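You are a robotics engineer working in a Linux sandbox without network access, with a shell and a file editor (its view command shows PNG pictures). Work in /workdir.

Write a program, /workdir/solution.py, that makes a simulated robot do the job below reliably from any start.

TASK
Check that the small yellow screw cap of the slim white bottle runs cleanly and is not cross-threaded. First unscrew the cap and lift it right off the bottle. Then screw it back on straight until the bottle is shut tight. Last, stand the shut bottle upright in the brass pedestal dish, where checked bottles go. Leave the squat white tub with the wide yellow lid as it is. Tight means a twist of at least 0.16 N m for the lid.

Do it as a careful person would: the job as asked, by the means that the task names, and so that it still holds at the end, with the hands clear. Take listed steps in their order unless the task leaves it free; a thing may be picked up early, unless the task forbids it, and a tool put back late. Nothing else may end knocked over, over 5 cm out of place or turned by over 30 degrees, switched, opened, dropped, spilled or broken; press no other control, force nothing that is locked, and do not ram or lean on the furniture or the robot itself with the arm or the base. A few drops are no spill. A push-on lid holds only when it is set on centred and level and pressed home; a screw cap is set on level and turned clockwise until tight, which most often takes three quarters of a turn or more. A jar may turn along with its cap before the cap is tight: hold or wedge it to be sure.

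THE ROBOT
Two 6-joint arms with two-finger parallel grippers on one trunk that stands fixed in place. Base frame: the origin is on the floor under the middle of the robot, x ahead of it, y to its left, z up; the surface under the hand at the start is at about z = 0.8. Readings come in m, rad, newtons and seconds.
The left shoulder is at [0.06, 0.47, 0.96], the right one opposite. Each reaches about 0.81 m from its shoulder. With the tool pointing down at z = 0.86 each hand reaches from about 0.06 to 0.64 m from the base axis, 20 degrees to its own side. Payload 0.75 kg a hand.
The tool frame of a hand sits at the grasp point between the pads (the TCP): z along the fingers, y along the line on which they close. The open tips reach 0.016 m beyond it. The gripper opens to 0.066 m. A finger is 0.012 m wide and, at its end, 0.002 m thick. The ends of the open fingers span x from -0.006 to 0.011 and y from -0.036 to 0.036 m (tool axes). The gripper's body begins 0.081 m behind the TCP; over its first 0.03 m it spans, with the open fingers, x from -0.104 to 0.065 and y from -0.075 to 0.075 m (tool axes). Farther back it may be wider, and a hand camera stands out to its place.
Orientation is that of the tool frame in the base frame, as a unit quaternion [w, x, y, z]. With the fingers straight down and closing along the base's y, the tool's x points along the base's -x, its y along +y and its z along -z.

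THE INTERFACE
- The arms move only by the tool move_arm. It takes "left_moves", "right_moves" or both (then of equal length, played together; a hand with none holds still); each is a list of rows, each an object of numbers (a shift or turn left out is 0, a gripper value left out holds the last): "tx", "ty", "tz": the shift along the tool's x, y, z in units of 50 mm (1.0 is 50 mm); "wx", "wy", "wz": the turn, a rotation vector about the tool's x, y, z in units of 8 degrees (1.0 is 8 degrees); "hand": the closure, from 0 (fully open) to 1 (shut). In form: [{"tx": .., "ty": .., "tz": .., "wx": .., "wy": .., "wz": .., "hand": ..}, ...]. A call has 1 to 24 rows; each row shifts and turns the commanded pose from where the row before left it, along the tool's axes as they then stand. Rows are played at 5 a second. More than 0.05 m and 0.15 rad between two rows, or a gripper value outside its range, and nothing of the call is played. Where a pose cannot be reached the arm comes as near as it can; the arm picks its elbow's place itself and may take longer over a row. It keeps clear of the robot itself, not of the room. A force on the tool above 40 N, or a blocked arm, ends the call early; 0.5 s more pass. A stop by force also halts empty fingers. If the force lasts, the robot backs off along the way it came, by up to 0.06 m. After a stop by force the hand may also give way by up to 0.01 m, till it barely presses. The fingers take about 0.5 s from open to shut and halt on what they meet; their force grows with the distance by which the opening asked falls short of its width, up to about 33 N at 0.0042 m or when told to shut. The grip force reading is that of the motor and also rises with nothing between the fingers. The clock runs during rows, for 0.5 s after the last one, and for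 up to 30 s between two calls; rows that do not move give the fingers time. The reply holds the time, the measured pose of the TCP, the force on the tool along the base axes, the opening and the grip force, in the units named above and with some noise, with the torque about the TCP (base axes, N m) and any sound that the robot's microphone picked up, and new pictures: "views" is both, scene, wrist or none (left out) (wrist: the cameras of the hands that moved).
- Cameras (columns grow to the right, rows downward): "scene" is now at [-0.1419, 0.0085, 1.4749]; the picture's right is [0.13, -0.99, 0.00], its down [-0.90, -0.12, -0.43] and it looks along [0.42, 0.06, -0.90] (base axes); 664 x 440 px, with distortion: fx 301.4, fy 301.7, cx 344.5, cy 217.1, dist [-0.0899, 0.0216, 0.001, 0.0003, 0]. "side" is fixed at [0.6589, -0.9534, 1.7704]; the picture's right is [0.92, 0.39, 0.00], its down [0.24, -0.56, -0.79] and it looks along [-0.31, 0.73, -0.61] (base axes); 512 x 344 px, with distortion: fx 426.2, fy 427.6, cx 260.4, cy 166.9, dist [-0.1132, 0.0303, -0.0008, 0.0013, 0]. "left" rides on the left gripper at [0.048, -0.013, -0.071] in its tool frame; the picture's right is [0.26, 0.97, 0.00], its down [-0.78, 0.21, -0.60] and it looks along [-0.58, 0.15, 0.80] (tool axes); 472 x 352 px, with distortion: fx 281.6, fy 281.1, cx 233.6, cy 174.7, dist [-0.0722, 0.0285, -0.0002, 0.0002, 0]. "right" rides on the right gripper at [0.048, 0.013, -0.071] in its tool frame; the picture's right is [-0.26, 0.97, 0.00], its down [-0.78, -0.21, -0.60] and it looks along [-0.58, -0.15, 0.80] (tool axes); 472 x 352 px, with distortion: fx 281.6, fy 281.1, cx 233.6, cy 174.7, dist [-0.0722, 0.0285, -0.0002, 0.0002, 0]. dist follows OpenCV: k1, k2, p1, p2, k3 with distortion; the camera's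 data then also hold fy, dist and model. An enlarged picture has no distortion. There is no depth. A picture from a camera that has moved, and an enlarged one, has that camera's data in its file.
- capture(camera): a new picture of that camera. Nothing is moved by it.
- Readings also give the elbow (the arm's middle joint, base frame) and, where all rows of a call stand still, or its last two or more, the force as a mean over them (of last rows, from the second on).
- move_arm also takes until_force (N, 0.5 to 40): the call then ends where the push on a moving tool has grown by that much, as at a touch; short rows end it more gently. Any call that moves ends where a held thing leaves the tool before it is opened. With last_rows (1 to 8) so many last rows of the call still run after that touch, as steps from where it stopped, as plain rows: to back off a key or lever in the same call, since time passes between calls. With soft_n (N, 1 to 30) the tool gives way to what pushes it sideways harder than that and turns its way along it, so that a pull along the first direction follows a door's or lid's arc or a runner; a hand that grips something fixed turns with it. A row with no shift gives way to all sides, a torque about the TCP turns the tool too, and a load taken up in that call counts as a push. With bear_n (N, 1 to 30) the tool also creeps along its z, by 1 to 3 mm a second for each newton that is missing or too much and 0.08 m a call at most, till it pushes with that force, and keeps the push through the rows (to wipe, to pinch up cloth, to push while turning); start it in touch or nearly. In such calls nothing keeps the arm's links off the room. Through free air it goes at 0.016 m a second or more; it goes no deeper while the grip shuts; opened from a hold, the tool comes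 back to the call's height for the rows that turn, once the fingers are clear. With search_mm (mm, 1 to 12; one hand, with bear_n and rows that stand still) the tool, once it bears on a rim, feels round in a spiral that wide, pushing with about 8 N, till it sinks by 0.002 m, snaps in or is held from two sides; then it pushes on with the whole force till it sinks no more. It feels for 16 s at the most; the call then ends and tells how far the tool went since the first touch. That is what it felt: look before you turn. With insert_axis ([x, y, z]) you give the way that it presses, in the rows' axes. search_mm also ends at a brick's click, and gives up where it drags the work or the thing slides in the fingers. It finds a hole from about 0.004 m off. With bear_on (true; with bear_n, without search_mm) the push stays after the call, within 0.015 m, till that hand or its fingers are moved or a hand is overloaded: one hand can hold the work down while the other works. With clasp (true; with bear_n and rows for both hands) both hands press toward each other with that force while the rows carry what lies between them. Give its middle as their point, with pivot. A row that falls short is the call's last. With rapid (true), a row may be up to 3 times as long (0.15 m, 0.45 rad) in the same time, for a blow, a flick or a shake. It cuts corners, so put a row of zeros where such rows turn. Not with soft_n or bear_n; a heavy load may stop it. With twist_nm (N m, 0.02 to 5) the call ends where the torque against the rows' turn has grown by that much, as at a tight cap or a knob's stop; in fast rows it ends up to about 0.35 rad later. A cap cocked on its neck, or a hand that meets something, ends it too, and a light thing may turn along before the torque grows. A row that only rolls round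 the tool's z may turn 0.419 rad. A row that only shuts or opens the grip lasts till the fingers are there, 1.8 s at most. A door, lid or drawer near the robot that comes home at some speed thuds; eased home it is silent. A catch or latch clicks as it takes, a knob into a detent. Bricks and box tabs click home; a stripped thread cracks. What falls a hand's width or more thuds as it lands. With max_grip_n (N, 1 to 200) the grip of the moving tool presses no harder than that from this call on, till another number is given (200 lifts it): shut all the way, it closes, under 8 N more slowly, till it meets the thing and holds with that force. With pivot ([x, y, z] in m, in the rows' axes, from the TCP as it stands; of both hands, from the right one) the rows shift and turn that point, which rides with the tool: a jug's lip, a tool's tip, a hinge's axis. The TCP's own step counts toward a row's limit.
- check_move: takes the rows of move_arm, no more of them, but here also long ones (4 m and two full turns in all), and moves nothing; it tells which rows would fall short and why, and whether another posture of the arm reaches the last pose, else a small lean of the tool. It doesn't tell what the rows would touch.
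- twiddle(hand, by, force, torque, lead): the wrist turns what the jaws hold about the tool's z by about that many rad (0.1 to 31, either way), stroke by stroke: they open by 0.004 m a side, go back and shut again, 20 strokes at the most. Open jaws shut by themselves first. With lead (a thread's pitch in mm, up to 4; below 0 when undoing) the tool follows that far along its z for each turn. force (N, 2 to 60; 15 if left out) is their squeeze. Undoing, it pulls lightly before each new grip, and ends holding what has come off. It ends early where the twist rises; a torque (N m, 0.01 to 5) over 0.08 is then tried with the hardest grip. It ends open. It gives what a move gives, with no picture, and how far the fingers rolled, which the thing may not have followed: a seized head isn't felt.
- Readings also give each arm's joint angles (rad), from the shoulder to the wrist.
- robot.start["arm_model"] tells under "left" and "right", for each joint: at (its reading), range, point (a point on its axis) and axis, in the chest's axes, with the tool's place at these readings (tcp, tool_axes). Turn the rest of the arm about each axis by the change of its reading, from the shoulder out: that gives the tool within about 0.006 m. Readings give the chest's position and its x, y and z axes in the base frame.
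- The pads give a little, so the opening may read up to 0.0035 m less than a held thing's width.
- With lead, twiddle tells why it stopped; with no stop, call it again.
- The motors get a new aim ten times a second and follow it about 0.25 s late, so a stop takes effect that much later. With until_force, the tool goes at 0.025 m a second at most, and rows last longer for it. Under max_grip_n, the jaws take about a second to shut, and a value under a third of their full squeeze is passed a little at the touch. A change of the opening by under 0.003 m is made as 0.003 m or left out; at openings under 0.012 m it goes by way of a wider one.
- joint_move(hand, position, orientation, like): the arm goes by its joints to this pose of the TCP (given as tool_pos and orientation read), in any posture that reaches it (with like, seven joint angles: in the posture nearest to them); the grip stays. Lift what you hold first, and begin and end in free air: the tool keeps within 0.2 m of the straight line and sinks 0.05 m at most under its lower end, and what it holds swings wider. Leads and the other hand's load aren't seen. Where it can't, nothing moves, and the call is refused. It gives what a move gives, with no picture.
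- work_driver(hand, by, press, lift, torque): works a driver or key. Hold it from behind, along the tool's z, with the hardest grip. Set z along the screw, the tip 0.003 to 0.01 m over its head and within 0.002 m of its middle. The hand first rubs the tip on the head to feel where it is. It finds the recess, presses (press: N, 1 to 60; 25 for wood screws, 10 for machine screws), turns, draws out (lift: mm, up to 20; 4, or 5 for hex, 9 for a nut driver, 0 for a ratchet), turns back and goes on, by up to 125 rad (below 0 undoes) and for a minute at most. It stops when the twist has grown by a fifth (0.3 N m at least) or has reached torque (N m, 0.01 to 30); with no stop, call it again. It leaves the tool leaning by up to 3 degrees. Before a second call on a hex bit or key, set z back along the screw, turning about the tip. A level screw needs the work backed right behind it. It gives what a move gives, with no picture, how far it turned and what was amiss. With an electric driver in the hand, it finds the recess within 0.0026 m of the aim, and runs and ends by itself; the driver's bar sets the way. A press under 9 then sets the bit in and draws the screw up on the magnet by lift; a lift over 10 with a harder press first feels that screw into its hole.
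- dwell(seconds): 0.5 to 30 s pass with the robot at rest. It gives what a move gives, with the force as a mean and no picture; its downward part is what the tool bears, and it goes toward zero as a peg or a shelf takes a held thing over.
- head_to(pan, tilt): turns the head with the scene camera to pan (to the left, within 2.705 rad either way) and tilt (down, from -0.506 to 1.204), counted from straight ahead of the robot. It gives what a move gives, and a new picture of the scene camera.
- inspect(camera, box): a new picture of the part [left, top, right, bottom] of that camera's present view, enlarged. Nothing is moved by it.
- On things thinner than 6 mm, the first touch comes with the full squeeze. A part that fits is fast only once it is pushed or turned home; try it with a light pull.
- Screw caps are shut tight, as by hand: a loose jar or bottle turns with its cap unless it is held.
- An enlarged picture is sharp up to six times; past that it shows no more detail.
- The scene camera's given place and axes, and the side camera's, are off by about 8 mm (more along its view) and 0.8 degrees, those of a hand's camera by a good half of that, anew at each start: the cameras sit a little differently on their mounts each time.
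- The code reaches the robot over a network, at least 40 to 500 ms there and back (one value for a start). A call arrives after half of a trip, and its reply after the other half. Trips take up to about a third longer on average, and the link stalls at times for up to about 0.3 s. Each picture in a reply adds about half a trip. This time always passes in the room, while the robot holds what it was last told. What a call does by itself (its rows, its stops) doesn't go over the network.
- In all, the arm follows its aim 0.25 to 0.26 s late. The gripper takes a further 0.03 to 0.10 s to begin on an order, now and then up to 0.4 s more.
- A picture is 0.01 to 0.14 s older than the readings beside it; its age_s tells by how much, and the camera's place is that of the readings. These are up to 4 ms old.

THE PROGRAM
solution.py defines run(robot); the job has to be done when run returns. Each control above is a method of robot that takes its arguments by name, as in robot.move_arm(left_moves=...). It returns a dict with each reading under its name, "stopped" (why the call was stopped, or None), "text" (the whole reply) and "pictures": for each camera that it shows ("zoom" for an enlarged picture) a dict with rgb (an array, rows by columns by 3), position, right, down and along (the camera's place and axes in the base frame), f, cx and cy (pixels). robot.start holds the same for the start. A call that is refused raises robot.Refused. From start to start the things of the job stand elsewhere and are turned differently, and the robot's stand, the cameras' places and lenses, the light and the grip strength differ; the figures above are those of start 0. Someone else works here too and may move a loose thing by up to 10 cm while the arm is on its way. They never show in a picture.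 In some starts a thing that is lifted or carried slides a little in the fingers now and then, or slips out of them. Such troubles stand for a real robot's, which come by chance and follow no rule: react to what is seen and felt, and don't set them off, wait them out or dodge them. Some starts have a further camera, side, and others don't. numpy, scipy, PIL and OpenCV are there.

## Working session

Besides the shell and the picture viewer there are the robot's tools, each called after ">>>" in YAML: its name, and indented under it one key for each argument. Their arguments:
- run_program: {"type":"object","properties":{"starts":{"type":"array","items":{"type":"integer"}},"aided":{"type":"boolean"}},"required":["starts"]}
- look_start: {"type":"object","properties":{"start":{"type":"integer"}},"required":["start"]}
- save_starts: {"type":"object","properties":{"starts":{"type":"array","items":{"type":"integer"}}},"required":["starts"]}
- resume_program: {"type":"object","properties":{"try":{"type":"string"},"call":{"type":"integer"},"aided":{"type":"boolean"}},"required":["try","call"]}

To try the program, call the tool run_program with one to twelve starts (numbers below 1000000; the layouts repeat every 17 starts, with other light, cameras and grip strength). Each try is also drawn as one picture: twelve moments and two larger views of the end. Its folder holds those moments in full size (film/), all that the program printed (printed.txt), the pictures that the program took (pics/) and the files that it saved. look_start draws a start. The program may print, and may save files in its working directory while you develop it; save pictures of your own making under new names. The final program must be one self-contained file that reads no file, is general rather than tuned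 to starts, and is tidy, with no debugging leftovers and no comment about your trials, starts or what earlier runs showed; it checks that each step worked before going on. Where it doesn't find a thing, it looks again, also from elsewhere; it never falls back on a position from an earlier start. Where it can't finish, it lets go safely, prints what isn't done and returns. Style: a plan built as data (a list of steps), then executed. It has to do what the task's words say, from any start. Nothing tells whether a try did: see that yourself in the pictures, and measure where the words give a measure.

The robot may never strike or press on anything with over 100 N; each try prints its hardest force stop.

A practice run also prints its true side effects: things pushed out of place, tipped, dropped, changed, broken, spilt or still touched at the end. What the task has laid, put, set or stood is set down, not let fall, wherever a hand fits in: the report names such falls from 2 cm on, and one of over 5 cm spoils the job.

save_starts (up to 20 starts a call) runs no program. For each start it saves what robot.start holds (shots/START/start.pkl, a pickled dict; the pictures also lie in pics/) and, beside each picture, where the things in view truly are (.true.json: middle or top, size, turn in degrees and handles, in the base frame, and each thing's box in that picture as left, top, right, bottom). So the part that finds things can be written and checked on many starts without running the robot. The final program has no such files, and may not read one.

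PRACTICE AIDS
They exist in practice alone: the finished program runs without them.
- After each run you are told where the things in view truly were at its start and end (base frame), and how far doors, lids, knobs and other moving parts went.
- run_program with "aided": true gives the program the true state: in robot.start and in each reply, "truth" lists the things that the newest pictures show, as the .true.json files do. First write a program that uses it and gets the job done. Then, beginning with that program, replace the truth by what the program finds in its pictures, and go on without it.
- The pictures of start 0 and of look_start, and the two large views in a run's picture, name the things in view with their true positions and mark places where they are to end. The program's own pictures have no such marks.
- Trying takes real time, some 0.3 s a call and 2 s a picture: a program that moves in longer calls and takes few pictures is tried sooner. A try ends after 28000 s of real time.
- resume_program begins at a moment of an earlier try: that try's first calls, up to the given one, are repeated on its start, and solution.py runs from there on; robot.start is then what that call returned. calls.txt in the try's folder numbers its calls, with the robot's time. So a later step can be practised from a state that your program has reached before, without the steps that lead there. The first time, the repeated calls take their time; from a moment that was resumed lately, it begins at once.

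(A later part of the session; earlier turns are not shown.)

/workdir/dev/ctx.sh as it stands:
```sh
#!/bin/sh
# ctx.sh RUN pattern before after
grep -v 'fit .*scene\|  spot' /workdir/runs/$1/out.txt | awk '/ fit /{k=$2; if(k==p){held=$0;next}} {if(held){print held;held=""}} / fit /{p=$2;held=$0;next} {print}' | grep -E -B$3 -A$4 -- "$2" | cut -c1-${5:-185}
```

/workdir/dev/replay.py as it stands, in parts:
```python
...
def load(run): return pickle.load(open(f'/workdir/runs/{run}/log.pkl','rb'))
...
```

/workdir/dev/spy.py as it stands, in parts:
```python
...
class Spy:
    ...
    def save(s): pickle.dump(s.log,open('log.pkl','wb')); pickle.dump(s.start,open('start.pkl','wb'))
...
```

View /tmp/a.png

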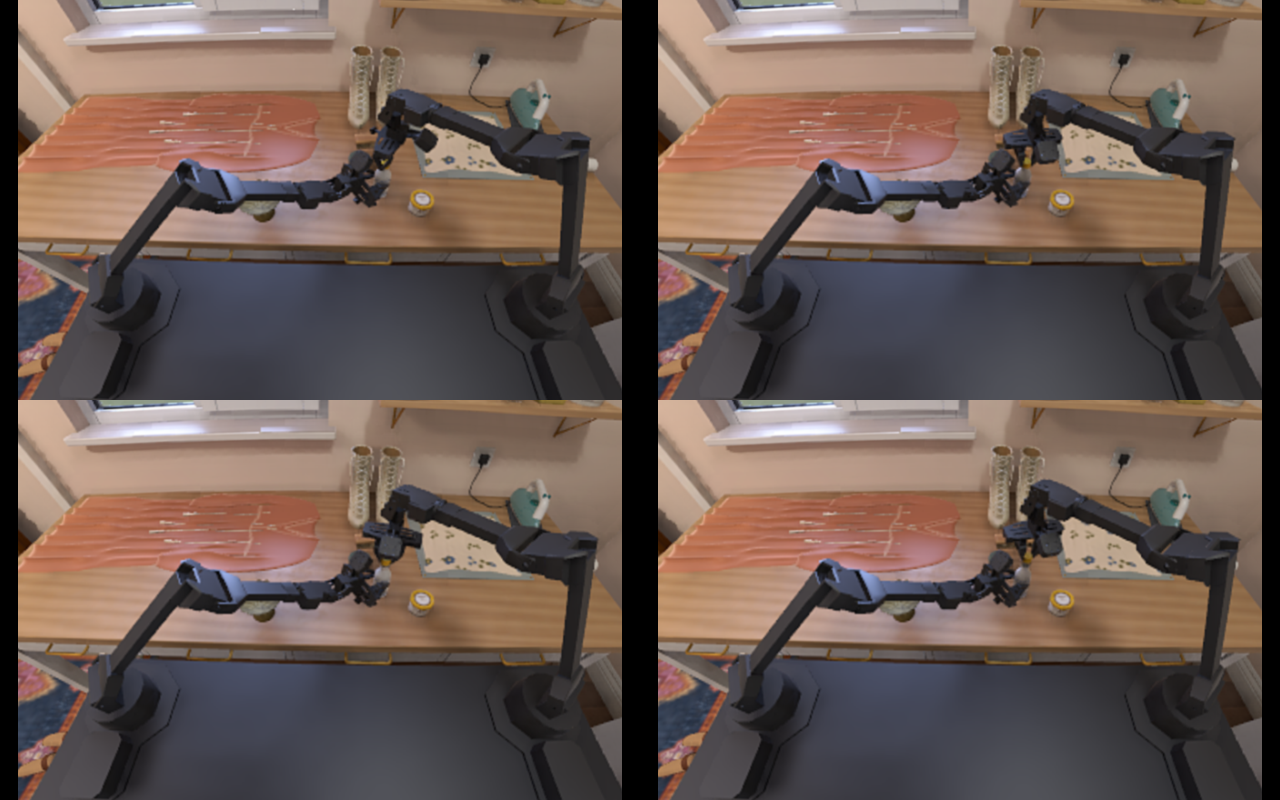

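```bash
cd /workdir; cat dev/stub.py; ls shots/3/pics; sed -n 200,208p runs/018_start3/calls.txt | cut -c1-150; cat > solution.py <<'E'
def run(robot):
    import numpy as np
    from PIL import Image
    r=robot.capture(camera='scene'); p=r['pictures']['scene']
    def proj(p,x):
        d=np.array(x)-p['position']; z=d@p['along']
        return p['cx']+p['f']*(d@p['right'])/z, p['cy']+p['f']*(d@p['down'])/z
    x=np.array(robot.start['right_tool_pos'])+[-0.03,0.04,0.04]
    u,v=proj(p,x)
    Image.fromarray(robot.inspect(camera='scene',box=[int(u-75),int(v-50),int(u+75),int(v+50)])['pictures']['zoom']['rgb']).save('z_scene.png')
    for c in('side','left','right'):
        try:
            p=robot.capture(camera=c)['pictures'][c]
            if c=='side':
                u,v=proj(p,x); p=robot.inspect(camera='side',box=[int(u-60),int(v-40),int(u+60),int(v+40)])['pictures']['zoom']
            Image.fromarray(p['rgb']).save(f'z_{c}.png')
        except robot.Refused as e: print(e)
E
```

```text
import sys; sys.path.insert(0,'/workdir/dev')
from devrun import run
000_left.json
000_left.png
000_left.true.json
000_right.json
000_right.png
000_right.true.json
000_scene.json
000_scene.png
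000_scene.true.json
000_side.json
000_side.png
000_side.true.json
200 339.3 s move_arm
201 340.6 s move_arm
202 342.1 s move_arm
203 343.4 s move_arm
204 344.7 s move_arm
205 345.8 s move_arm
206 346.9 s move_arm
207 348.1 s move_arm
208 351.1 s move_arm
```

>>> resume_program:
  try: "018_start3"
  call: 205

```text
start 3: the program ran to its end; ended at 350 s after 6 calls; force stops 0; side effects: nail remover is still touched; nail remover/cap is still touched; picture: runs/019_start3/film.png
truly, at the start (base frame, m): micellar water bottle middle [0.443, -0.145, 0.866], turned -134.0 degrees; pedestal dish top [0.357, 0.209, 0.856], turned 89.0 degrees; lid middle [0.443, -0.145, 0.927], turned -134.0 degrees; pedestal dish middle [0.357, 0.209, 0.838], turned 89.0 degrees; lid middle [0.38, -0.262, 0.848], turned -90.0 degrees; body butter jar middle [0.38, -0.262, 0.825], turned -90.0 degrees; polish dauber middle [0.57, -0.18, 0.837], turned -90.0 degrees; polish lid middle [0.58, -0.09, 0.815], turned -90.0 degrees; polish tin middle [0.58, -0.09, 0.808], turned -90.0 degrees
truly, at the end (base frame, m): micellar water bottle middle [0.444, -0.146, 0.867], turned -133.0 degrees; pedestal dish top [0.357, 0.209, 0.856], turned 89.0 degrees; lid middle [0.444, -0.147, 0.929], turned -50.0 degrees; lid middle [0.38, -0.262, 0.848], turned -90.0 degrees; polish dauber middle [0.57, -0.18, 0.837], turned -90.0 degrees; body butter jar middle [0.38, -0.262, 0.825], turned -90.0 degrees; polish lid middle [0.58, -0.09, 0.815], turned -90.0 degrees; polish tin middle [0.58, -0.09, 0.808], turned -90.0 degrees; third bench drawer middle [0.458, -0.113, 0.673], slid to -0.0 (shut 0.0, open 0.34); shoe brush middle [0.675, -0.15, 0.82], turned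 -85.0 degrees; pedestal dish middle [0.357, 0.209, 0.838], turned 89.0 degrees; boot lace end middle [0.889, -0.171, 0.981]
truly, parts that move: third bench drawer slides from 0 (shut) to 340 (open) mm: -0 at the start, -0 to -0 on the way, -0 at the end
```

```bash
cd /workdir/runs/019_start3; python3 -c "
from PIL import Image
ims=[Image.open(f'z_{f}.png').resize((700,470)) for f in ['scene','side','left','right']]
m=Image.new('RGB',(1400,940))
for i,im in enumerate(ims): m.paste(im,((i%2)*700,(i//2)*470))
m.save('/tmp/a.png')"
```

```text
(no output)
```

View /tmp/a.png

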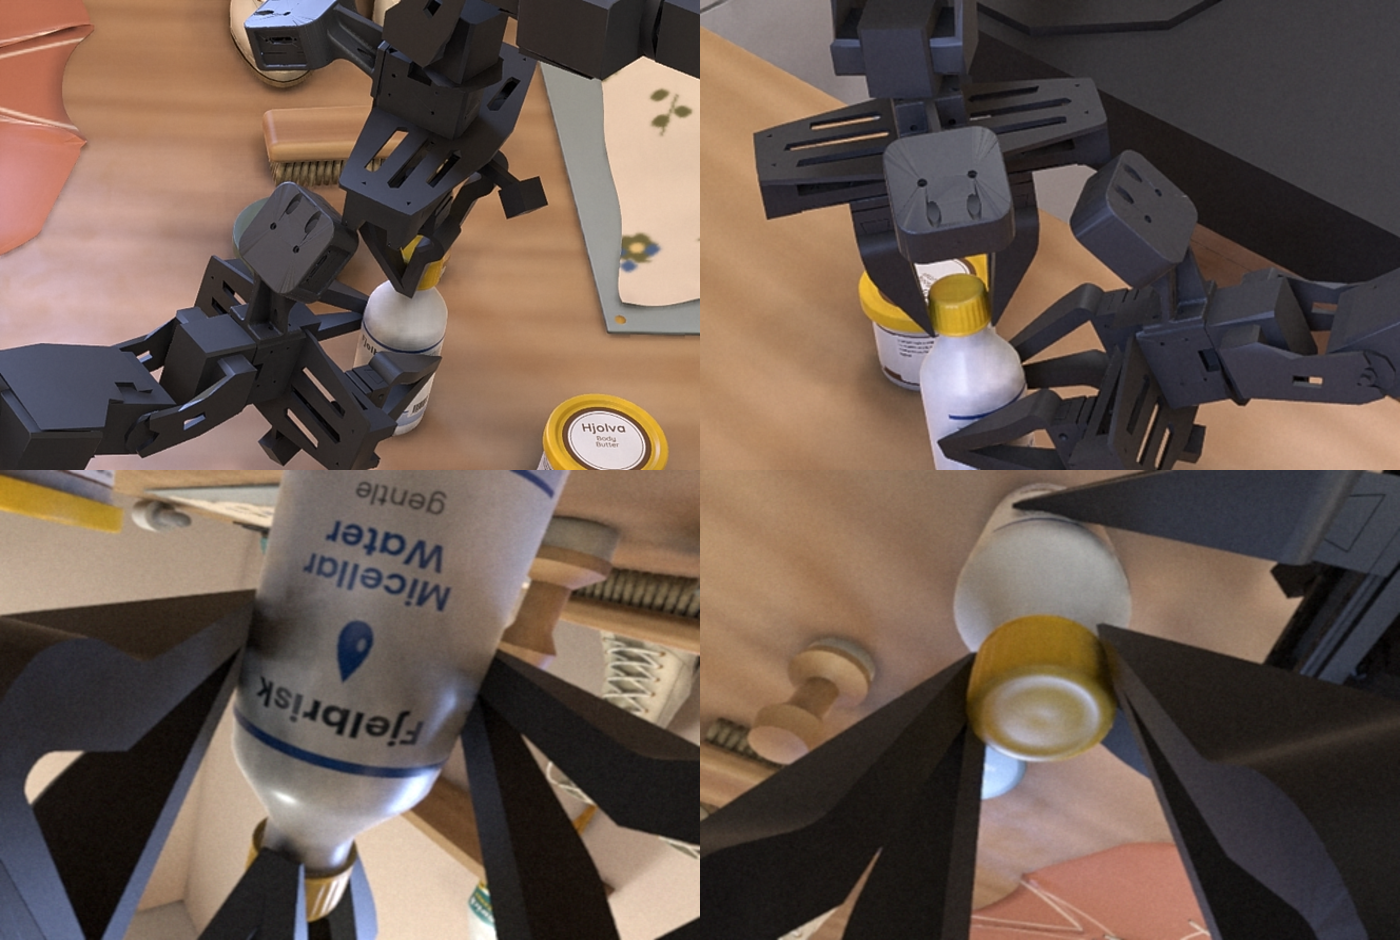

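```bash
cd /workdir/dev; cp stub.py ../solution.py; sh ctx.sh 018_start3 'PRINT Could not pick' 8 2 230; echo; sh ctx.sh 018_start8 'PRINT Could not' 8 2 230; echo; sh ctx.sh 018_start14 'PRINT Could not (set|unscrew)' 8 2 230
```

```text
348  reach [0.1 0.1 -3.1] l t582 p (419.3 -106.2 862.2) dp (-1 4.3 -34.4) q6 -0.02 tw 0.00 w65.8 B (445 -146 866) y-133 t0 C (445 -146 928) y159 t0
   fit 349 left BOTTLE d [-0.  0.8 -1.8] at [442.7 -144.3 799.6] tilt [-0.1 0.2] [0.87 0.83 0.91]
 plumb [442.6 -144.  799.4] skew [-2.6 -0.6 -0. ]
351  reach [0.9 -0. -0.6] l t587 p (442.4 -142.3 862.8) dp (-2.4 6.6 -43.7) q6 0.00 tw 0.06 w65.8 B (445 -146 866) y-133 t0 C (445 -146 928) y159 t0
354  grip F32 l t592 p (442.7 -142.6 863.8) dp (-1.1 2.3 -10.6) q6 0.01 tw -0.02 w45.8 B (445 -146 867) y-133 t0 C (445 -146 928) y159 t0
   fit 355 left BOTTLE d [1.1 -0.6 -1.2] at [444.3 -144.5 798.2] tilt [-0.6 -0. ] [0.89 0.67 0.87]
 held True w46 [444.3 -144.5 798.8] tilt [-0.6 -0. ] grip at -65.6 true foot-seat [ 88. -355.  -59.5] tilt 0 dish [357. 209. 838.]
   >> 356 move_arm ['stopped in row 10 (left hand): the held thing left the tool; the commanded pose is now the measured one']
PRINT Could not pick the bottle up: the left arm was stopped in row 10 (left hand): the held thing left the tool; the commanded pose is now the measured one. Trying again.
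359  reach [-0.6 -0.9 15.7] l t601 p (421.6 -110.1 980.6) dp (-1.4 -1.9 -15.9) q6 -0.03 tw -0.08 w65.4 B (445 -145 866) y-133 t0 C (445 -145 928) y159 t0
361  parked l t605 p (304.4 499.3 1095.3) dp (4.4 -0.7 -4.7) q6 -0.12 tw -0.01 w65.4 B (445 -145 866) y-133 t0 C (445 -145 928) y159 t0
--
375  reach [-0.1 -1.3 1. ] l t626 p (419 -107.1 866.3) dp (-5.8 5.3 -38.6) q6 -0.07 tw -0.07 w65.4 B (445 -145 866) y-133 t0 C (445 -145 928) y159 t0
   fit 376 left BOTTLE d [-0.5 1. -2.2] at [442.3 -143.8 799.1] tilt [-0.3 0.4] [0.89 0.92 0.91]
 plumb [441.9 -143.3 798.7] skew [-2.3 -0.3 -0. ]
380  reach [-0.8 0.4 -0.8] l t635 p (440.1 -141.2 861.9) dp (-3.2 6.9 -43.9) q6 0.02 tw -0.04 w65.4 B (445 -145 866) y-133 t0 C (445 -145 928) y159 t0
383  grip F31 l t640 p (439.9 -142.8 864.7) dp (-1.6 2.6 -11.7) q6 -0.03 tw -0.10 w46.1 B (443 -147 867) y-134 t0 C (443 -147 928) y158 t0
   fit 384 left BOTTLE d [-0.7 -2.5 -0.2] at [441.1 -145.8 798.5] tilt [0.2 0. ] [0.93 0.67 0.89]
 held True w46 [441.1 -145.8 799.8] tilt [0.2 0. ] grip at -66.2 true foot-seat [ 86. -356.  -59.5] tilt 0 dish [357. 209. 838.]
   >> 385 move_arm ['stopped in row 12 (left hand): the held thing left the tool; the commanded pose is now the measured one']
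PRINT Could not pick the bottle up: the left arm was stopped in row 12 (left hand): the held thing left the tool; the commanded pose is now the measured one. Trying again.
388  reach [-0.3 -0.6 16.1] l t650 p (418.8 -110.2 1004.6) dp (-0.6 -2.5 -15.3) q6 -0.02 tw 0.02 w65.9 B (428 -165 866) y-133 t0 C (428 -165 928) y159 t0
390  parked l t654 p (304.4 499.5 1095.5) dp (4.4 -0.5 -4.5) q6 -0.12 tw 0.06 w65.9 B (428 -165 866) y-133 t0 C (428 -165 928) y159 t0

32  reach [-0.4 0.8 -2.6] l t36 p (396.6 -31.8 852.2) dp (-2.2 5.7 -10.3) q6 -0.10 tw -0.05 w66.0 B (429 -64 866) y-8 t0 C (429 -64 927) y-8 t0
   fit 33 left BOTTLE d [-2.5 -1.7 -0.4] at [416.2 -73.7 790.4] tilt [0.7 0.4] [0.9 0.5 0.86]
 plumb [416.9 -73.3 790.5] skew [-6.5 1.2 -0.1]
36  reach [0.2 0.4 -1.7] l t42 p (416.1 -71.2 852.8) dp (-6.2 6 -38.3) q6 -0.06 tw -0.08 w66.0 B (429 -64 866) y-8 t0 C (429 -64 927) y-8 t0
39  grip F32 l t48 p (418.5 -71.3 855.8) dp (-1.4 2.9 -8.8) q6 0.12 tw 0.07 w45.6 B (429 -64 867) y-8 t0 C (429 -64 928) y-8 t0
   fit 40 left BOTTLE d [1.7 1.1 -1.6] at [419.2 -72.7 788.9] tilt [-0.4 0.4] [0.79 0.5 0.83]
 held True w46 [419.2 -72.7 798.4] tilt [-0.4 0.4] grip at -66.9 true foot-seat [ 80. -272.  -59.5] tilt 0 dish [349. 208. 838.]
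   >> 41 move_arm ['stopped in row 13 (left hand): the held thing left the tool; the commanded pose is now the measured one']
PRINT Could not take hold of the bottle: the left arm was stopped in row 13 (left hand): the held thing left the tool; the commanded pose is now the measured one. Trying again.
44  reach [1.6 -0.4 -1.1] r t56 p (304.9 -501.1 1146.4) dp (0.9 -0.3 -5.6) q6 -0.12 tw -0.02 w66.0 B (414 -94 866) y-6 t0 C (414 -94 927) y-6 t0
45  parked r t58 p (302.6 -500.8 1095.5) dp (2.6 -0.8 -4.5) q6 -0.12 tw 0.02 w66.0 B (414 -94 866) y-6 t0 C (414 -94 927) y-6 t0

STEP 152 set the cap back on straight t177
153  reach [0.9 -0.9 0.9] r t179 p (268.7 -226.5 968) dp (0.6 -1.8 -0.2) q6 -2.61 tw -0.02 w26.0 B (262 -223 867) y-98 t0 C (263 -225 962) y26 t1
   fit 154 right OPEN_BOTTLE d [-0.5 0.7 0.7] at [266.7 -225.2 800.9] tilt [0.4 0.1] [0.74 0.69]
 neck [267.8 -224.8 947.9]
160  descend True [1.4 1.3 -0.2] r t187 p (269.2 -223.5 947.7) dp (1.4 0.7 4.9) q6 -2.60 tw -0.06 w26.0 B (262 -222 866) y-98 t0 C (264 -222 942) y25 t1
166  descend True [1.4 1.4 -0.6] r t195 p (269.2 -223.4 947.3) dp (0.1 0.5 4.4) q6 -2.61 tw 0.02 w26.0 B (262 -222 866) y-98 t0 C (264 -222 941) y26 t2
172  descend True [1.2 1.7 -0.7] r t203 p (269.8 -223.1 947.2) dp (1.1 0 4.8) q6 -2.59 tw -0.03 w26.0 B (262 -222 866) y-98 t0 C (265 -221 941) y25 t4
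178  descend False [0.1 -0.1 -3.7] r t211 p (267.2 -224.4 944.2) dp (-0.4 -0.7 2.3) q6 -2.61 tw 0.04 w26.0 B (262 -222 866) y-98 t0 C (262 -223 938) y25 t4
PRINT Could not set the cap back on straight: the cap does not go down to its thread. Trying again.
184  reach [0.9 0.4 2.9] r t219 p (268 -222.8 997.4) dp (0.4 -2 -9.9) q6 -2.63 tw 0.03 w66.0 B (262 -222 866) y-98 t0 C (262 -222 930) y23 t0
186  parked r t222 p (304 -500.1 1094.8) dp (4 -0.1 -5.2) q6 -0.13 tw 0.03 w66.0 B (262 -222 866) y-98 t0 C (262 -222 930) y23 t0
--
 plumb [264.9 -225.7 803.8] skew [2.1 1.3 0. ]
229  reach [0.4 0.3 0.3] r t279 p (265.3 -225.4 937.1) dp (-1.1 0.6 -0) q6 2.85 tw -0.05 w46.0 B (260 -223 867) y-98 t0 C (260 -224 931) y22 t0
231  grip F33 r t281 p (265.2 -225.2 937) dp (-1.8 -1.9 -6.8) q6 2.84 tw -0.04 w26.1 B (260 -223 867) y-98 t0 C (260 -224 931) y22 t0
STEP 231 unscrew the cap t281
232   spin r t282 p (263.8 -222.9 937) dp (-3.1 0.2 -6.9) q6 2.39 tw -0.61 w26.2 B (259 -220 867) y-89 t2 C (259 -222 931) y35 t2
233   spin r t284 p (261.2 -219.1 937.5) dp (-4.3 1.7 -6.4) q6 1.92 tw -0.27 w24.2 B (260 -220 867) y-88 t3 C (261 -223 931) y35 t3
234   spin r t286 p (258.9 -217.2 938.3) dp (-3.9 -0.2 -6.2) q6 1.43 tw -0.30 w19.2 B (263 -219 867) y-89 t4 C (266 -222 931) y34 t4
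   >> 235 move_arm ['stopped in row 4 (right hand): the held thing left the tool; the commanded pose is now the measured one']
PRINT Could not unscrew the cap: the right arm was stopped in row 4 (right hand): the held thing left the tool; the commanded pose is now the measured one. Trying again.
238  reach [-0.5 2.2 4.5] r t292 p (260.7 -218.8 998.9) dp (-0.7 -0.5 -8.3) q6 0.93 tw 0.02 w65.9 B (269 -216 868) y-91 t6 C (275 -217 932) y27 t6
240  parked r t295 p (302.5 -499.6 1092.7) dp (2.5 0.4 -7.3) q6 -0.12 tw -0.03 w65.9 B (269 -216 868) y-91 t6 C (275 -217 932) y27 t6
--
 plumb [270.6 -216.7 803.7] skew [2.1 1.4 0. ]
284  reach [0.4 -0.1 0.5] r t352 p (271 -216.8 937.2) dp (-0.8 -0 -0) q6 2.84 tw -0.02 w45.9 B (266 -215 867) y-90 t0 C (266 -215 930) y28 t0
286  grip F33 r t354 p (271 -216.7 937.1) dp (-1.6 -2 -7.1) q6 2.84 tw -0.04 w26.4 B (267 -215 867) y-89 t0 C (267 -215 931) y28 t0
STEP 286 unscrew the cap t354
287   spin r t356 p (271 -216.7 937.2) dp (-1.6 -2.1 -7.1) q6 2.39 tw -0.66 w26.0 B (267 -215 867) y-84 t0 C (267 -215 931) y40 t0
288   spin r t357 p (268.7 -213.7 937.5) dp (-3.9 0.9 -6.9) q6 1.92 tw -0.38 w25.3 B (267 -216 867) y-81 t1 C (267 -217 931) y42 t1
289   spin r t359 p (266.2 -211.9 937.8) dp (-4.1 -0.3 -6.9) q6 1.44 tw -0.30 w21.5 B (270 -215 867) y-81 t2 C (272 -216 931) y42 t2
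   >> 290 move_arm ['stopped in row 4 (right hand): the held thing left the tool; the commanded pose is now the measured one']
PRINT Could not unscrew the cap: the right arm was stopped in row 4 (right hand): the held thing left the tool; the commanded pose is now the measured one. Trying again.
293  reach [-0.3 2.3 5.4] r t366 p (266.5 -212 998.1) dp (-0.7 -0.1 -7.8) q6 0.94 tw -0.02 w66.0 B (278 -212 868) y-81 t4 C (282 -210 931) y22 t4
295  parked r t368 p (304.1 -499.8 1095.8) dp (4.1 0.2 -4.2) q6 -0.12 tw -0.06 w66.0 B (278 -212 868) y-81 t4 C (282 -210 931) y22 t4
```

```bash
cd /workdir/runs; sed -n '385,410p' 018_start14/out.txt | grep -v fit | cut -c1-160; echo;  sed -n '167,192p' 018_start3/out.txt | grep -v fit| cut -c1-160; echo; sed -n '135,159p' 018_start14/out.txt | grep -v fit| cut -c1-160
```

```text
345  grip F33 r t436 p (284.7 -208.3 939.5) dp (-1.7 -1.7 -7) q6 2.84 tw -0.00 w26.1 B (279 -208 867) y-94 t0 C (280 -208 930) y9 t0
STEP 345 unscrew the cap t436
346   spin r t438 p (283.9 -208 939.7) dp (-2.4 -1.7 -7.5) q6 2.34 tw -0.05 w26.1 B (280 -208 867) y-94 t0 C (280 -208 931) y37 t0
347   spin r t439 p (283.7 -207.8 939.9) dp (-1.8 -1.8 -7.4) q6 1.86 tw -0.06 w26.1 B (280 -208 867) y-94 t0 C (281 -208 931) y66 t1
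348   spin r t441 p (283.4 -208.2 940) dp (-1.9 -2.4 -7.5) q6 1.35 tw 0.07 w26.1 B (281 -208 867) y-94 t0 C (281 -207 931) y94 t1
349   spin r t443 p (283.8 -208.9 940.3) dp (-1.2 -2.7 -7.3) q6 0.85 tw -0.12 w26.1 B (281 -208 867) y-94 t1 C (282 -207 931) y123 t1
350   spin r t444 p (284.3 -209.7 940.3) dp (-1.1 -2.8 -7.6) q6 0.36 tw 0.05 w26.1 B (282 -207 867) y-94 t1 C (282 -207 931) y151 t2
351   spin r t446 p (284.8 -210.8 940.4) dp (-1.1 -3.1 -7.5) q6 -0.14 tw -0.01 w26.1 B (281 -207 867) y-94 t1 C (282 -207 931) y180 t1
357  reach [1.2 1. -0.3] r t457 p (284.8 -209.1 940) dp (0.1 0.2 -10.4) q6 2.84 tw 0.03 w42.1 B (281 -208 867) y-94 t0 C (281 -207 931) y180 t0
 plumb [285.1 -209.2 803.2] skew [2.3 1.3 0. ]
361  reach [0. -0.4 0.3] r t462 p (285.1 -209.6 936.5) dp (-1.1 -4.4 -15.2) q6 2.85 tw 0.08 w42.1 B (281 -208 866) y-94 t0 C (281 -207 930) y180 t0
363  grip F33 r t465 p (285.7 -209 936.7) dp (-1.1 -1.5 -7.2) q6 2.85 tw 0.02 w26.3 B (281 -208 867) y-94 t0 C (281 -208 931) y178 t1
364   spin r t467 p (285.4 -209 937.2) dp (-2.1 -2.2 -13.3) q6 2.35 tw -0.01 w26.3 B (281 -208 867) y-94 t0 C (281 -208 931) y-153 t1
365   spin r t468 p (285.1 -208.7 938.2) dp (-2.1 -1.9 -12.8) q6 1.86 tw -0.09 w26.3 B (281 -208 867) y-94 t0 C (281 -207 932) y-125 t0
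366   spin r t470 p (285.2 -209 938.5) dp (-1.7 -2.5 -13.5) q6 1.36 tw -0.08 w26.3 B (281 -208 867) y-94 t0 C (282 -208 933) y-97 t0
367   spin r t472 p (284.8 -209.3 939.8) dp (-2.2 -2.4 -12.5) q6 0.87 tw -0.05 w26.3 B (281 -208 867) y-94 t0 C (281 -207 934) y-68 t0
368   spin r t473 p (284.9 -209.3 940.2) dp (-1.6 -2.1 -13.3) q6 0.37 tw 0.02 w26.3 B (281 -208 867) y-94 t0 C (281 -207 934) y-40 t0
369   spin r t475 p (284.7 -210.1 941.1) dp (-1.9 -2.9 -12.8) q6 -0.13 tw -0.00 w26.3 B (281 -208 866) y-94 t0 C (281 -207 935) y-11 t0
370   spin r t477 p (284.6 -210.6 941.6) dp (-1.8 -2.6 -13.2) q6 -0.63 tw 0.03 w26.3 B (281 -208 866) y-94 t0 C (280 -208 935) y17 t0
371   spin r t478 p (285.1 -210.9 942.5) dp (-1.2 -2.4 -12.8) q6 -1.12 tw 0.01 w26.3 B (281 -208 866) y-94 t0 C (280 -208 936) y46 t1
372   spin r t480 p (285 -211.1 943.2) dp (-1.8 -2.2 -13) q6 -1.62 tw 0.01 w26.3 B (280 -208 867) y-94 t0 C (280 -209 937) y74 t1
373   spin r t481 p (284.9 -210.6 944) dp (-1.8 -1.5 -12.9) q6 -2.11 tw -0.00 w26.3 B (280 -208 867) y-94 t0 C (280 -209 938) y103 t1
374   spin r t483 p (284.7 -210.1 944.8) dp (-1.8 -1.5 -12.9) q6 -2.60 tw 0.01 w26.3 B (280 -208 867) y-94 t0 C (280 -209 939) y131 t1

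146  grip F33 r t247 p (442.5 -148.3 939.2) dp (-2 -1.2 -12.1) q6 2.77 tw 0.03 w25.9 B (442 -147 867) y-134 t0 C (442 -148 931) y-13 t0
STEP 146 unscrew the cap t247
147   spin r t249 p (442.3 -148.3 940.2) dp (-2 -1.4 -12.3) q6 2.28 tw -0.05 w25.9 B (443 -147 867) y-134 t0 C (443 -148 932) y15 t0
148   spin r t251 p (442.1 -148.1 940.4) dp (-1.9 -1.2 -13.1) q6 1.79 tw -0.07 w25.9 B (443 -147 867) y-134 t0 C (443 -148 933) y43 t1
149   spin r t253 p (442.1 -148.2 941.3) dp (-1.7 -1.5 -12.4) q6 1.30 tw -0.03 w25.9 B (443 -147 867) y-134 t0 C (443 -147 933) y71 t1
150   spin r t255 p (441.8 -148.3 942.6) dp (-2 -1.5 -12) q6 0.81 tw -0.02 w25.9 B (443 -147 867) y-134 t0 C (443 -147 934) y99 t1
151   spin r t257 p (441.7 -148.6 943.1) dp (-1.8 -1.7 -12.8) q6 0.31 tw -0.07 w25.9 B (443 -147 867) y-134 t0 C (443 -147 935) y127 t1
152   spin r t259 p (441.9 -149.4 943.5) dp (-1.5 -2.2 -12.9) q6 -0.18 tw -0.01 w25.9 B (443 -147 867) y-134 t0 C (443 -147 936) y156 t1
157  reach [0.5 0.8 0.1] r t270 p (442.9 -148 942.2) dp (-0.8 0.6 -20.4) q6 2.77 tw -0.04 w41.9 B (443 -147 867) y-134 t0 C (443 -147 931) y156 t0
 plumb [442.5 -148.9 805. ] skew [-3. -1.9 -0. ]
162  reach [-0.6 -0.1 -4.3] r t278 p (441.9 -149 933.7) dp (-0.5 -0.8 -4.4) q6 2.76 tw 0.02 w41.9 B (443 -147 867) y-134 t0 C (443 -147 931) y156 t0
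164  grip F33 r t280 p (442.1 -149.2 933.7) dp (-1.7 -1.7 -13) q6 2.76 tw 0.04 w26.4 B (443 -147 867) y-134 t0 C (442 -147 931) y156 t0
165   spin r t282 p (442.4 -151.1 934.4) dp (-1.7 -3.5 -23.5) q6 2.30 tw -0.13 w26.2 B (443 -147 867) y-133 t0 C (443 -147 931) y161 t0
166   spin r t284 p (442.5 -151 936) dp (-1.9 -1.5 -22.6) q6 1.81 tw -0.06 w26.1 B (443 -147 867) y-133 t1 C (442 -147 932) y-171 t0
167   spin r t286 p (442.6 -151.3 936.5) dp (-1.8 -1.8 -23.7) q6 1.32 tw -0.01 w26.1 B (442 -147 867) y-133 t1 C (441 -148 933) y-143 t0
168   spin r t288 p (442.5 -150.9 937.7) dp (-2 -1.1 -23) q6 0.83 tw -0.05 w26.1 B (441 -148 867) y-133 t1 C (440 -149 934) y-115 t0
169   spin r t290 p (441.8 -150.1 939.2) dp (-2.6 -0.7 -22.7) q6 0.33 tw -0.05 w26.1 B (441 -148 867) y-133 t1 C (440 -150 936) y-86 t1
170   spin r t292 p (441.2 -149.2 941.1) dp (-2.4 -0.6 -22.3) q6 -0.16 tw -0.07 w26.1 B (441 -148 867) y-133 t1 C (440 -150 937) y-58 t1
171   spin r t294 p (440.9 -148.5 943.5) dp (-2.1 -0.7 -21.8) q6 -0.65 tw -0.07 w26.1 B (441 -148 867) y-133 t1 C (441 -150 940) y-30 t1
172   spin r t295 p (440 -148.1 945.6) dp (-2.6 -0.9 -22.1) q6 -1.15 tw -0.07 w26.1 B (441 -148 867) y-133 t1 C (441 -149 942) y-1 t1
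173   spin r t297 p (439.9 -148.3 946.1) dp (-1.7 -1.5 -23.7) q6 -1.64 tw -0.06 w26.1 B (441 -148 867) y-133 t1 C (442 -149 943) y27 t1
174   spin r t299 p (439.6 -148.5 947.6) dp (-1.9 -1.5 -22.7) q6 -2.14 tw 0.00 w26.2 B (441 -148 867) y-133 t1 C (442 -148 944) y55 t1
175   spin r t301 p (439.3 -148.6 948.2) dp (-1.8 -1.3 -23.6) q6 -2.63 tw -0.03 w26.2 B (441 -148 867) y-133 t1 C (442 -147 945) y84 t1

STEP 119 unscrew the cap t124
120   spin r t126 p (267.1 -223.2 934.6) dp (-2.1 -1.7 -6.7) q6 2.35 tw -0.04 w26.4 B (263 -222 866) y-98 t0 C (263 -222 928) y-70 t0
121   spin r t128 p (266.6 -223.4 934.9) dp (-2.2 -2.3 -6.7) q6 1.86 tw -0.05 w26.4 B (263 -222 866) y-98 t0 C (263 -222 928) y-41 t0
122   spin r t129 p (266.6 -223.8 935.1) dp (-1.7 -2.5 -6.8) q6 1.36 tw -0.02 w26.4 B (263 -222 866) y-98 t0 C (263 -222 928) y-13 t0
123   spin r t131 p (266.5 -224.3 935.4) dp (-1.8 -2.6 -6.6) q6 0.86 tw 0.02 w26.4 B (263 -222 866) y-98 t0 C (263 -222 929) y15 t0
124   spin r t132 p (267 -225 935.8) dp (-1.2 -2.8 -6.5) q6 0.37 tw -0.01 w26.4 B (263 -222 866) y-98 t0 C (263 -222 929) y44 t0
125   spin r t134 p (267.2 -225.5 936.1) dp (-1.5 -2.6 -6.6) q6 -0.13 tw -0.04 w26.4 B (263 -222 866) y-98 t0 C (263 -222 929) y72 t0
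131  reach [0.6 0.4 1.9] r t145 p (267.7 -223.9 939.8) dp (-1.4 -3.1 -2.6) q6 2.86 tw -0.00 w42.3 B (263 -222 866) y-98 t0 C (263 -222 929) y72 t0
 plumb [267.6 -224.4 802.5] skew [2.1 1.4 -0. ]
136  reach [0.3 0.8 -0.1] r t152 p (267.9 -223.6 935.4) dp (-1 -0.5 -0.6) q6 2.85 tw 0.04 w42.3 B (263 -222 866) y-98 t0 C (263 -222 929) y72 t0
138  grip F33 r t154 p (267.8 -223.5 935.3) dp (-1.8 -2 -6.8) q6 2.84 tw 0.03 w26.0 B (263 -222 867) y-98 t0 C (263 -222 929) y72 t0
139   spin r t156 p (267.5 -223.5 935.7) dp (-2.1 -2.3 -12.1) q6 2.34 tw 0.02 w26.0 B (263 -222 867) y-98 t0 C (263 -222 930) y101 t0
140   spin r t157 p (267.2 -223.9 935.9) dp (-2.1 -2.6 -12.3) q6 1.84 tw -0.12 w26.0 B (263 -222 867) y-98 t0 C (263 -222 930) y129 t0
141   spin r t159 p (266.5 -224.5 936.4) dp (-2.5 -2.8 -12) q6 1.35 tw -0.11 w26.0 B (263 -222 867) y-98 t0 C (263 -223 930) y157 t1
142   spin r t160 p (266.2 -225.3 938.3) dp (-2.1 -3 -10.5) q6 0.86 tw -0.05 w26.0 B (263 -222 867) y-98 t0 C (263 -223 932) y-175 t1
143   spin r t162 p (266 -226.1 939.7) dp (-2 -3 -11) q6 0.36 tw -0.06 w26.0 B (263 -222 867) y-98 t0 C (262 -223 934) y-146 t1
144   spin r t164 p (266.4 -226.8 940.9) dp (-1.3 -2.8 -11.2) q6 -0.14 tw 0.02 w26.0 B (263 -222 867) y-98 t0 C (262 -224 935) y-118 t1
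145   spin r t165 p (266.8 -226.9 941.8) dp (-1.3 -2.2 -11.5) q6 -0.64 tw 0.03 w26.0 B (263 -222 867) y-98 t0 C (262 -224 936) y-89 t1
146   spin r t167 p (266.4 -227.1 943.3) dp (-2.1 -2.3 -10.9) q6 -1.14 tw 0.00 w26.0 B (262 -223 867) y-98 t0 C (262 -224 937) y-60 t2
147   spin r t169 p (266.7 -227 944.6) dp (-1.4 -1.9 -11.1) q6 -1.65 tw 0.07 w26.0 B (262 -223 867) y-98 t0 C (261 -224 939) y-32 t2
148   spin r t170 p (266.9 -226.8 945.9) dp (-1.4 -1.8 -11.1) q6 -2.14 tw 0.00 w26.0 B (262 -223 867) y-98 t1 C (261 -225 940) y-3 t1
149   spin r t172 p (267.2 -226.7 948) dp (-1.3 -1.9 -10.3) q6 -2.63 tw -0.08 w26.0 B (262 -223 867) y-98 t1 C (262 -225 942) y25 t1
```

```bash
cd /workdir/dev; sh ctx.sh 018_start14 'STEP 437' 0 30 200; echo; sh ctx.sh 018_start3 'STEP 423' 0 40 200
```

```text
STEP 437 pick the bottle up t556
 place None
GRASP left 30 0 0.064
439  reach [-0.2 -2.6 -1.4] l t564 p (237.8 -97.5 968.6) dp (0.1 1.5 -9.3) q6 0.00 tw -0.03 w65.9 B (283 -207 866) y-94 t0 C (283 -207 928) y-136 t0
 spot bottle True [0.2744 -0.2105 0.8  ] offset [-9.3 1.5 0. ]
 spot dish True [0.3273 0.1241 0.8  ] offset [-9.3 1.5 0. ]
 spot tub True [0.3261 -0.4161 0.8  ] offset [-9.3 1.5 0. ]
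   fit 443 left BOTTLE d [16.4 -3.9 -16.1] at [296.9 -219.6 784.3] tilt [-5.1 4.4] [0.57 0.  0.99]
 plumb [278.8 -205.7 791.3] skew [-3.6 3.6 0. ]
444  reach [1.1 0.4 -1.6] l t568 p (261.3 -137.1 889.7) dp (-0.3 0.8 -4.1) q6 0.04 tw -0.01 w65.9 B (283 -207 866) y-94 t0 C (283 -207 928) y-136 t0
   fit 445 left BOTTLE d [-3.1 -1.3 -2.9] at [275.9 -205.1 788.4] tilt [-0.2 -1.6] [0.93 0.75 0.96]
 plumb [275.5 -208.  790.3] skew [-5.3 3.7 -0. ]
   >> 446 move_arm ["left hand out of reach, approached as far as the arm can: row 3 (row 3: the arm can't take that pose from this posture; short by 0.005 m and 0.0 rad)"]
PRINT Could not pick the bottle up: the left arm was out of reach. Trying again.
449  reach [1.4 -4.2 5.9] l t573 p (255.1 -128.7 893.7) dp (-0.7 -1.7 -20.4) q6 0.06 tw 0.07 w65.9 B (283 -207 866) y-94 t0 C (283 -207 928) y-136 t0
   >> 450 move_arm ["left hand out of reach, approached as far as the arm can: row 1 (row 1: the arm can't take that pose from this posture; short by 0.006 m and 0.0 rad)"]
PRINT Stopped: the left arm was out of reach. Not done: look at the bench again; pick the bottle up; bring it over the dish; stand it upright in the dish; take the hands clear; check that it stands th
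453  reach [0.9 -2.6 27.6] l t578 p (245 -92.6 977) dp (0.4 -1.8 3.6) q6 0.26 tw -0.07 w65.9 B (283 -207 866) y-94 t0 C (283 -207 928) y-136 t0
   >> 454 move_arm ["left hand out of reach, approached as far as the arm can: row 1 (row 1: the arm can't take that pose from this posture; short by 0.018 m and 0.0 rad)"]
PRINT The hands are not clear: the left arm was out of reach.
END true foot-seat [-62. -335.  -60.5] tilt 0 dish [345. 128. 838.]

STEP 423 stand it upright in the dish t702
424  reach [-1.2 0.5 -3.7] l t706 p (349.4 209.2 951.9) dp (-3.3 3.6 -17.5) q6 0.07 tw 0.05 w45.8 B (353 207 954) y-116 t2 C (354 205 1015) y176 t2
   fit 425 left BOTTLE d [-0.1 0.1 -0.2] at [350.3 207.7 886.1] tilt [0.3 -0.1] [0.91 0.67 0.94]
 held True w46 [350.3 207.7 886.1] tilt [0.3 -0.1] grip at -65.8 true foot-seat [-5.1 -1.9 27.5] tilt 2 dish [357. 209. 838.]
435  descend True [1.3 -0.5 0.2] l t723 p (351.9 208.1 926) dp (1.1 -0.3 1.8) q6 0.01 tw 0.09 w45.8 B (355 206 928) y-116 t1 C (356 205 989) y176 t1
   fit 439 left BOTTLE d [3.9 3.9 -1.3] at [354.3 205.7 859.3] tilt [2.6 4.1] [0.89 0.67 0.93]
 held True w66 [354.3 205.7 859.3] tilt [2.6 4.1] grip at -66.7 true foot-seat [-2.4 -2.3 0.7] tilt 5 dish [357. 209. 838.]
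440  reach [0.3 0.6 0. ] l t729 p (357.5 210.9 926.1) dp (-3.1 2.6 -5.1) q6 0.09 tw 0.03 w65.8 B (359 210 927) y-115 t5 C (363 213 987) y177 t5
443  grip F31 l t734 p (358.2 210.4 925.6) dp (-2.2 0.9 -4.9) q6 0.10 tw 0.08 w46.7 B (360 210 927) y-115 t5 C (365 213 987) y177 t5
   fit 444 left BOTTLE d [1.  0.1 -0.3] at [354.2 206.6 859. ] tilt [3.5 3.5] [0.91 0.67 0.9 ]
 held True w47 [354.2 206.6 859. ] tilt [3.5 3.5] grip at -66.8 true foot-seat [-2.4 -2.3 0.8] tilt 5 dish [357. 209. 838.]
446  reach [-0.3 0.2 0.2] l t739 p (355.7 208.5 957) dp (-2.3 3.6 -17.9) q6 -0.12 tw 0.04 w46.1 B (357 208 958) y-118 t2 C (356 206 1018) y174 t2
   fit 447 left BOTTLE d [-0.4 0. -0.7] at [357.8 210. 889.5] tilt [-2. -1.] [0.86 0.58 0.9 ]
 held True w46 [357.8 210. 889.5] tilt [-2. -1.] grip at -67.6 true foot-seat [1.1 0.2 31.5] tilt 2 dish [357. 210. 838.]
457  descend True [0.8 -0.8 -0.2] l t756 p (357.2 207.5 927.3) dp (0.4 -0.6 1) q6 -0.04 tw 0.06 w46.1 B (359 207 928) y-116 t2 C (360 206 989) y176 t2
   fit 461 left BOTTLE d [-0.6 3.8 -0.6] at [356.9 207.9 859.1] tilt [-0.5 3.2] [0.83 0.75 0.91]
 held True w66 [356.9 207.9 859.1] tilt [-0.5 3.2] grip at -68.0 true foot-seat [-0.1 -1.2 0.5] tilt 2 dish [357. 210. 838.]
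462  reach [0.8 -0.3 -0.1] l t762 p (357.2 211.2 927.1) dp (-0.6 0.1 -10.1) q6 0.01 tw 0.06 w65.9 B (358 211 927) y-116 t2 C (359 213 988) y176 t2
465  grip F31 l t766 p (356.7 211.7 927.3) dp (-2.1 1.3 -4.7) q6 0.05 tw 0.08 w46.6 B (358 211 927) y-116 t3 C (359 214 988) y176 t3
   fit 466 left BOTTLE d [0.  0.6 -0.2] at [356.8 208.2 859. ] tilt [-0.4 3.4] [0.95 0.67 0.93]
 held True w47 [356.8 208.2 859. ] tilt [-0.4 3.4] grip at -68.4 true foot-seat [-1.1 -2.3 0.6] tilt 3 dish [358. 210. 838.]
467  reach [-1.2 -0.3 -3.7] l t770 p (355.7 209.2 954.7) dp (-2.7 3.4 -18) q6 0.01 tw 0.07 w45.8 B (356 209 950) y-118 t3 C (354 207 1011) y174 t3
   fit 468 left BOTTLE d [-0.6 0.3 -3.7] at [358.9 211.6 882.8] tilt [-3.5 -1.3] [0.88 0.67 0.94]
 held True w46 [358.9 211.6 882.8] tilt [-3.5 -1.3] grip at -72.0 true foot-seat [3.3 0.2 24.6] tilt 3 dish [357. 211. 838.]
478  descend True [0.2 -0.7 -0.3] l t786 p (358 208.6 931.7) dp (-0.3 -0.4 0.5) q6 0.02 tw 0.04 w45.8 B (358 208 927) y-116 t1 C (360 208 988) y176 t1
   fit 482 left BOTTLE d [-0.2 1.6 -0.4] at [357.1 209.1 859.2] tilt [-0.1 2. ] [0.88 1.  0.96]
 held True w66 [357.1 209.1 859.2] tilt [-0.1 2. ] grip at -72.3 true foot-seat [-1.1 -0.1 0.5] tilt 2 dish [358. 210. 838.]
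STEP 482 take the hands clear t790
   >> 485 move_arm ["left hand out of reach, approached as far as the arm can: row 4 (row 4: the arm can't take that pose from this posture; short by 0.005 m and 0.0 rad)"]
PRINT Could not take the hands clear: the left arm was out of reach. Trying again.
488  reach [-1.  0.8 7.5] l t800 p (315.9 248.1 997.6) dp (-0.9 -0.1 0.7) q6 -0.02 tw -0.02 w65.8 B (358 211 927) y-115 t2 C (359 212 988) y177 t2
490  parked l t804 p (298.4 499.1 1095.9) dp (-1.6 -0.9 -4.1) q6 -0.12 tw 0.08 w65.8 B (358 211 927) y-115 t2 C (359 212 988) y177 t2
STEP 490 take the hands clear t804
STEP 490 check that it stands there t804
 spot dish True [0.3536 0.2089 0.8  ] offset [-10.2  1.1  0. ]
PRINT Done: the cap was off, is back on tight, and the bottle stands in the dish.
END true foot-seat [-1.1 -0.1 0.5] tilt 2 dish [358. 210. 838.]
```

```bash
cd /workdir/dev; cat replay.py; python3 - <<'E'
import pickle,numpy as np,sys
sys.path.insert(0,'/workdir/dev')
import core as C, replay
np.set_printoptions(precision=3,suppress=True,linewidth=200)
st=pickle.load(open('/workdir/runs/018_start14/start.pkl','rb'))
print([j['range'] for j in st['arm_model']['left']['joints']] if 'joints' in st['arm_model']['left'] else st['arm_model']['left'].keys())
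for run,idx in(('018_start14',range(443,455)),('018_start3',range(482,489))):
    log=pickle.load(open(f'/workdir/runs/{run}/log.pkl','rb'))
    for i in idx:
        if i>=len(log): break
        r=log[i]['last']; print(i+1,log[i]['call'],np.array(r['left_tool_pos']),np.array(r['left_joint angles']),'reach' in log[i]['r']['text'])
E
```

```text
import numpy as np, pickle, core as C
from scipy.spatial.transform import Rotation as Ro
np.set_printoptions(precision=4,suppress=True,linewidth=200)
def load(run): return pickle.load(open(f'/workdir/runs/{run}/log.pkl','rb'))
def meas(r,h): return C.frame(Ro.from_quat(np.roll(r[h+'_orientation'],-1)).as_matrix(),r[h+'_tool_pos'])
def joints(r,h): return C.solve(h,meas(r,h),np.delete(r[h+'_joint angles'],2))
def aims(log):
    aim={}
    for l in log:
        kw=l['kw']; r=l['last']
        if l['call']=='joint_move': aim[kw['hand']]=C.frame(Ro.from_quat(np.roll(kw['orientation'],-1)).as_matrix(),kw['position'])
        if l['call']=='move_arm':
            for h in C.HANDS:
                if h+'_moves' in kw and h in aim:
                    for w in kw[h+'_moves']:
                        aim[h]=aim[h]@C.frame(C.turn(np.radians(8)*np.array([w.get(k,0) for k in('wx','wy','wz')])),[.05*w.get(k,0) for k in('tx','ty','tz')])
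                    if l['r']['stopped']: aim[h]=meas(r,h)
        yield l,dict(aim)
def rig_at(S,run,call,mounts=None):
    """rebuild a Rig for resume_program"""
    log=load(run); start=pickle.load(open('/workdir/shots/%s/start.pkl'%run.split('start')[1],'rb'))
    now=S.start; S.start=start; rig=C.Rig(S); S.start=now
    for i,(l,aim) in enumerate(aims(log)):
        if i+1==call: break
    rig.readings=l['last']; S.last=l['last']; S.T=l['T']
    for a in rig.arms:
        a.aim=aim[a.hand]
        for k in log:
            if k['call']=='inspect' and k['kw']['camera']==a.hand:
                m=C.find_mount(C.View(k['r']['pictures']['zoom'],a.mount),k['last'][a.hand+'_gripper_width'])
                if m is not None: a.mount=m
                break
    return rig,log
dict_keys(['at', 'range', 'point', 'axis', 'slides', 'tcp', 'tool_axes'])
444 move_arm [ 0.261 -0.137  0.89 ] [ 1.25   0.628  0.     1.545 -0.086 -0.028 -0.007] False
445 inspect [ 0.261 -0.137  0.89 ] [ 1.25   0.628  0.     1.545 -0.086 -0.028 -0.007] False
446 move_arm [ 0.263 -0.16   0.854] [ 1.258  0.759  0.     1.417 -0.157 -0.01   0.052] True
447 move_arm [ 0.263 -0.162  0.857] [ 1.258  0.759  0.     1.405 -0.155 -0.002  0.052] False
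448 move_arm [ 0.264 -0.162  0.857] [ 1.258  0.759  0.     1.405 -0.176 -0.002  0.068] False
449 move_arm [ 0.255 -0.129  0.894] [ 1.253  0.593  0.     1.592 -0.187 -0.037  0.075] False
450 move_arm [ 0.254 -0.128  0.907] [ 1.257  0.565  0.     1.593 -0.204 -0.017  0.096] True
451 move_arm [ 0.254 -0.128  0.919] [ 1.257  0.545  0.     1.593 -0.222 -0.009  0.117] False
452 move_arm [ 0.254 -0.128  0.92 ] [ 1.257  0.543  0.     1.592 -0.237 -0.007  0.129] False
453 move_arm [ 0.245 -0.093  0.977] [ 1.253  0.342  0.     1.745 -0.307 -0.007  0.199] False
454 move_arm [ 0.245 -0.092  0.978] [ 1.253  0.34   0.     1.745 -0.307 -0.007  0.199] True
483 move_arm [0.358 0.209 0.931] [ 0.716 -0.115  0.     2.449 -0.051 -0.079  0.017] False
484 move_arm [0.359 0.209 0.931] [ 0.716 -0.115  0.     2.449 -0.051 -0.079  0.017] False
485 move_arm [0.345 0.223 0.951] [ 0.716 -0.232  0.     2.484 -0.113  0.003  0.079] True
486 move_arm [0.344 0.223 0.956] [ 0.716 -0.246  0.     2.484 -0.112  0.003  0.079] False
487 move_arm [0.344 0.223 0.956] [ 0.716 -0.248  0.     2.485 -0.112  0.003  0.079] False
488 move_arm [0.316 0.248 0.998] [ 0.714 -0.49   0.     2.525  0.002  0.185 -0.031] False
489 move_arm [0.313 0.251 1.022] [ 0.714 -0.545  0.     2.461  0.005  0.318 -0.035] False
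```

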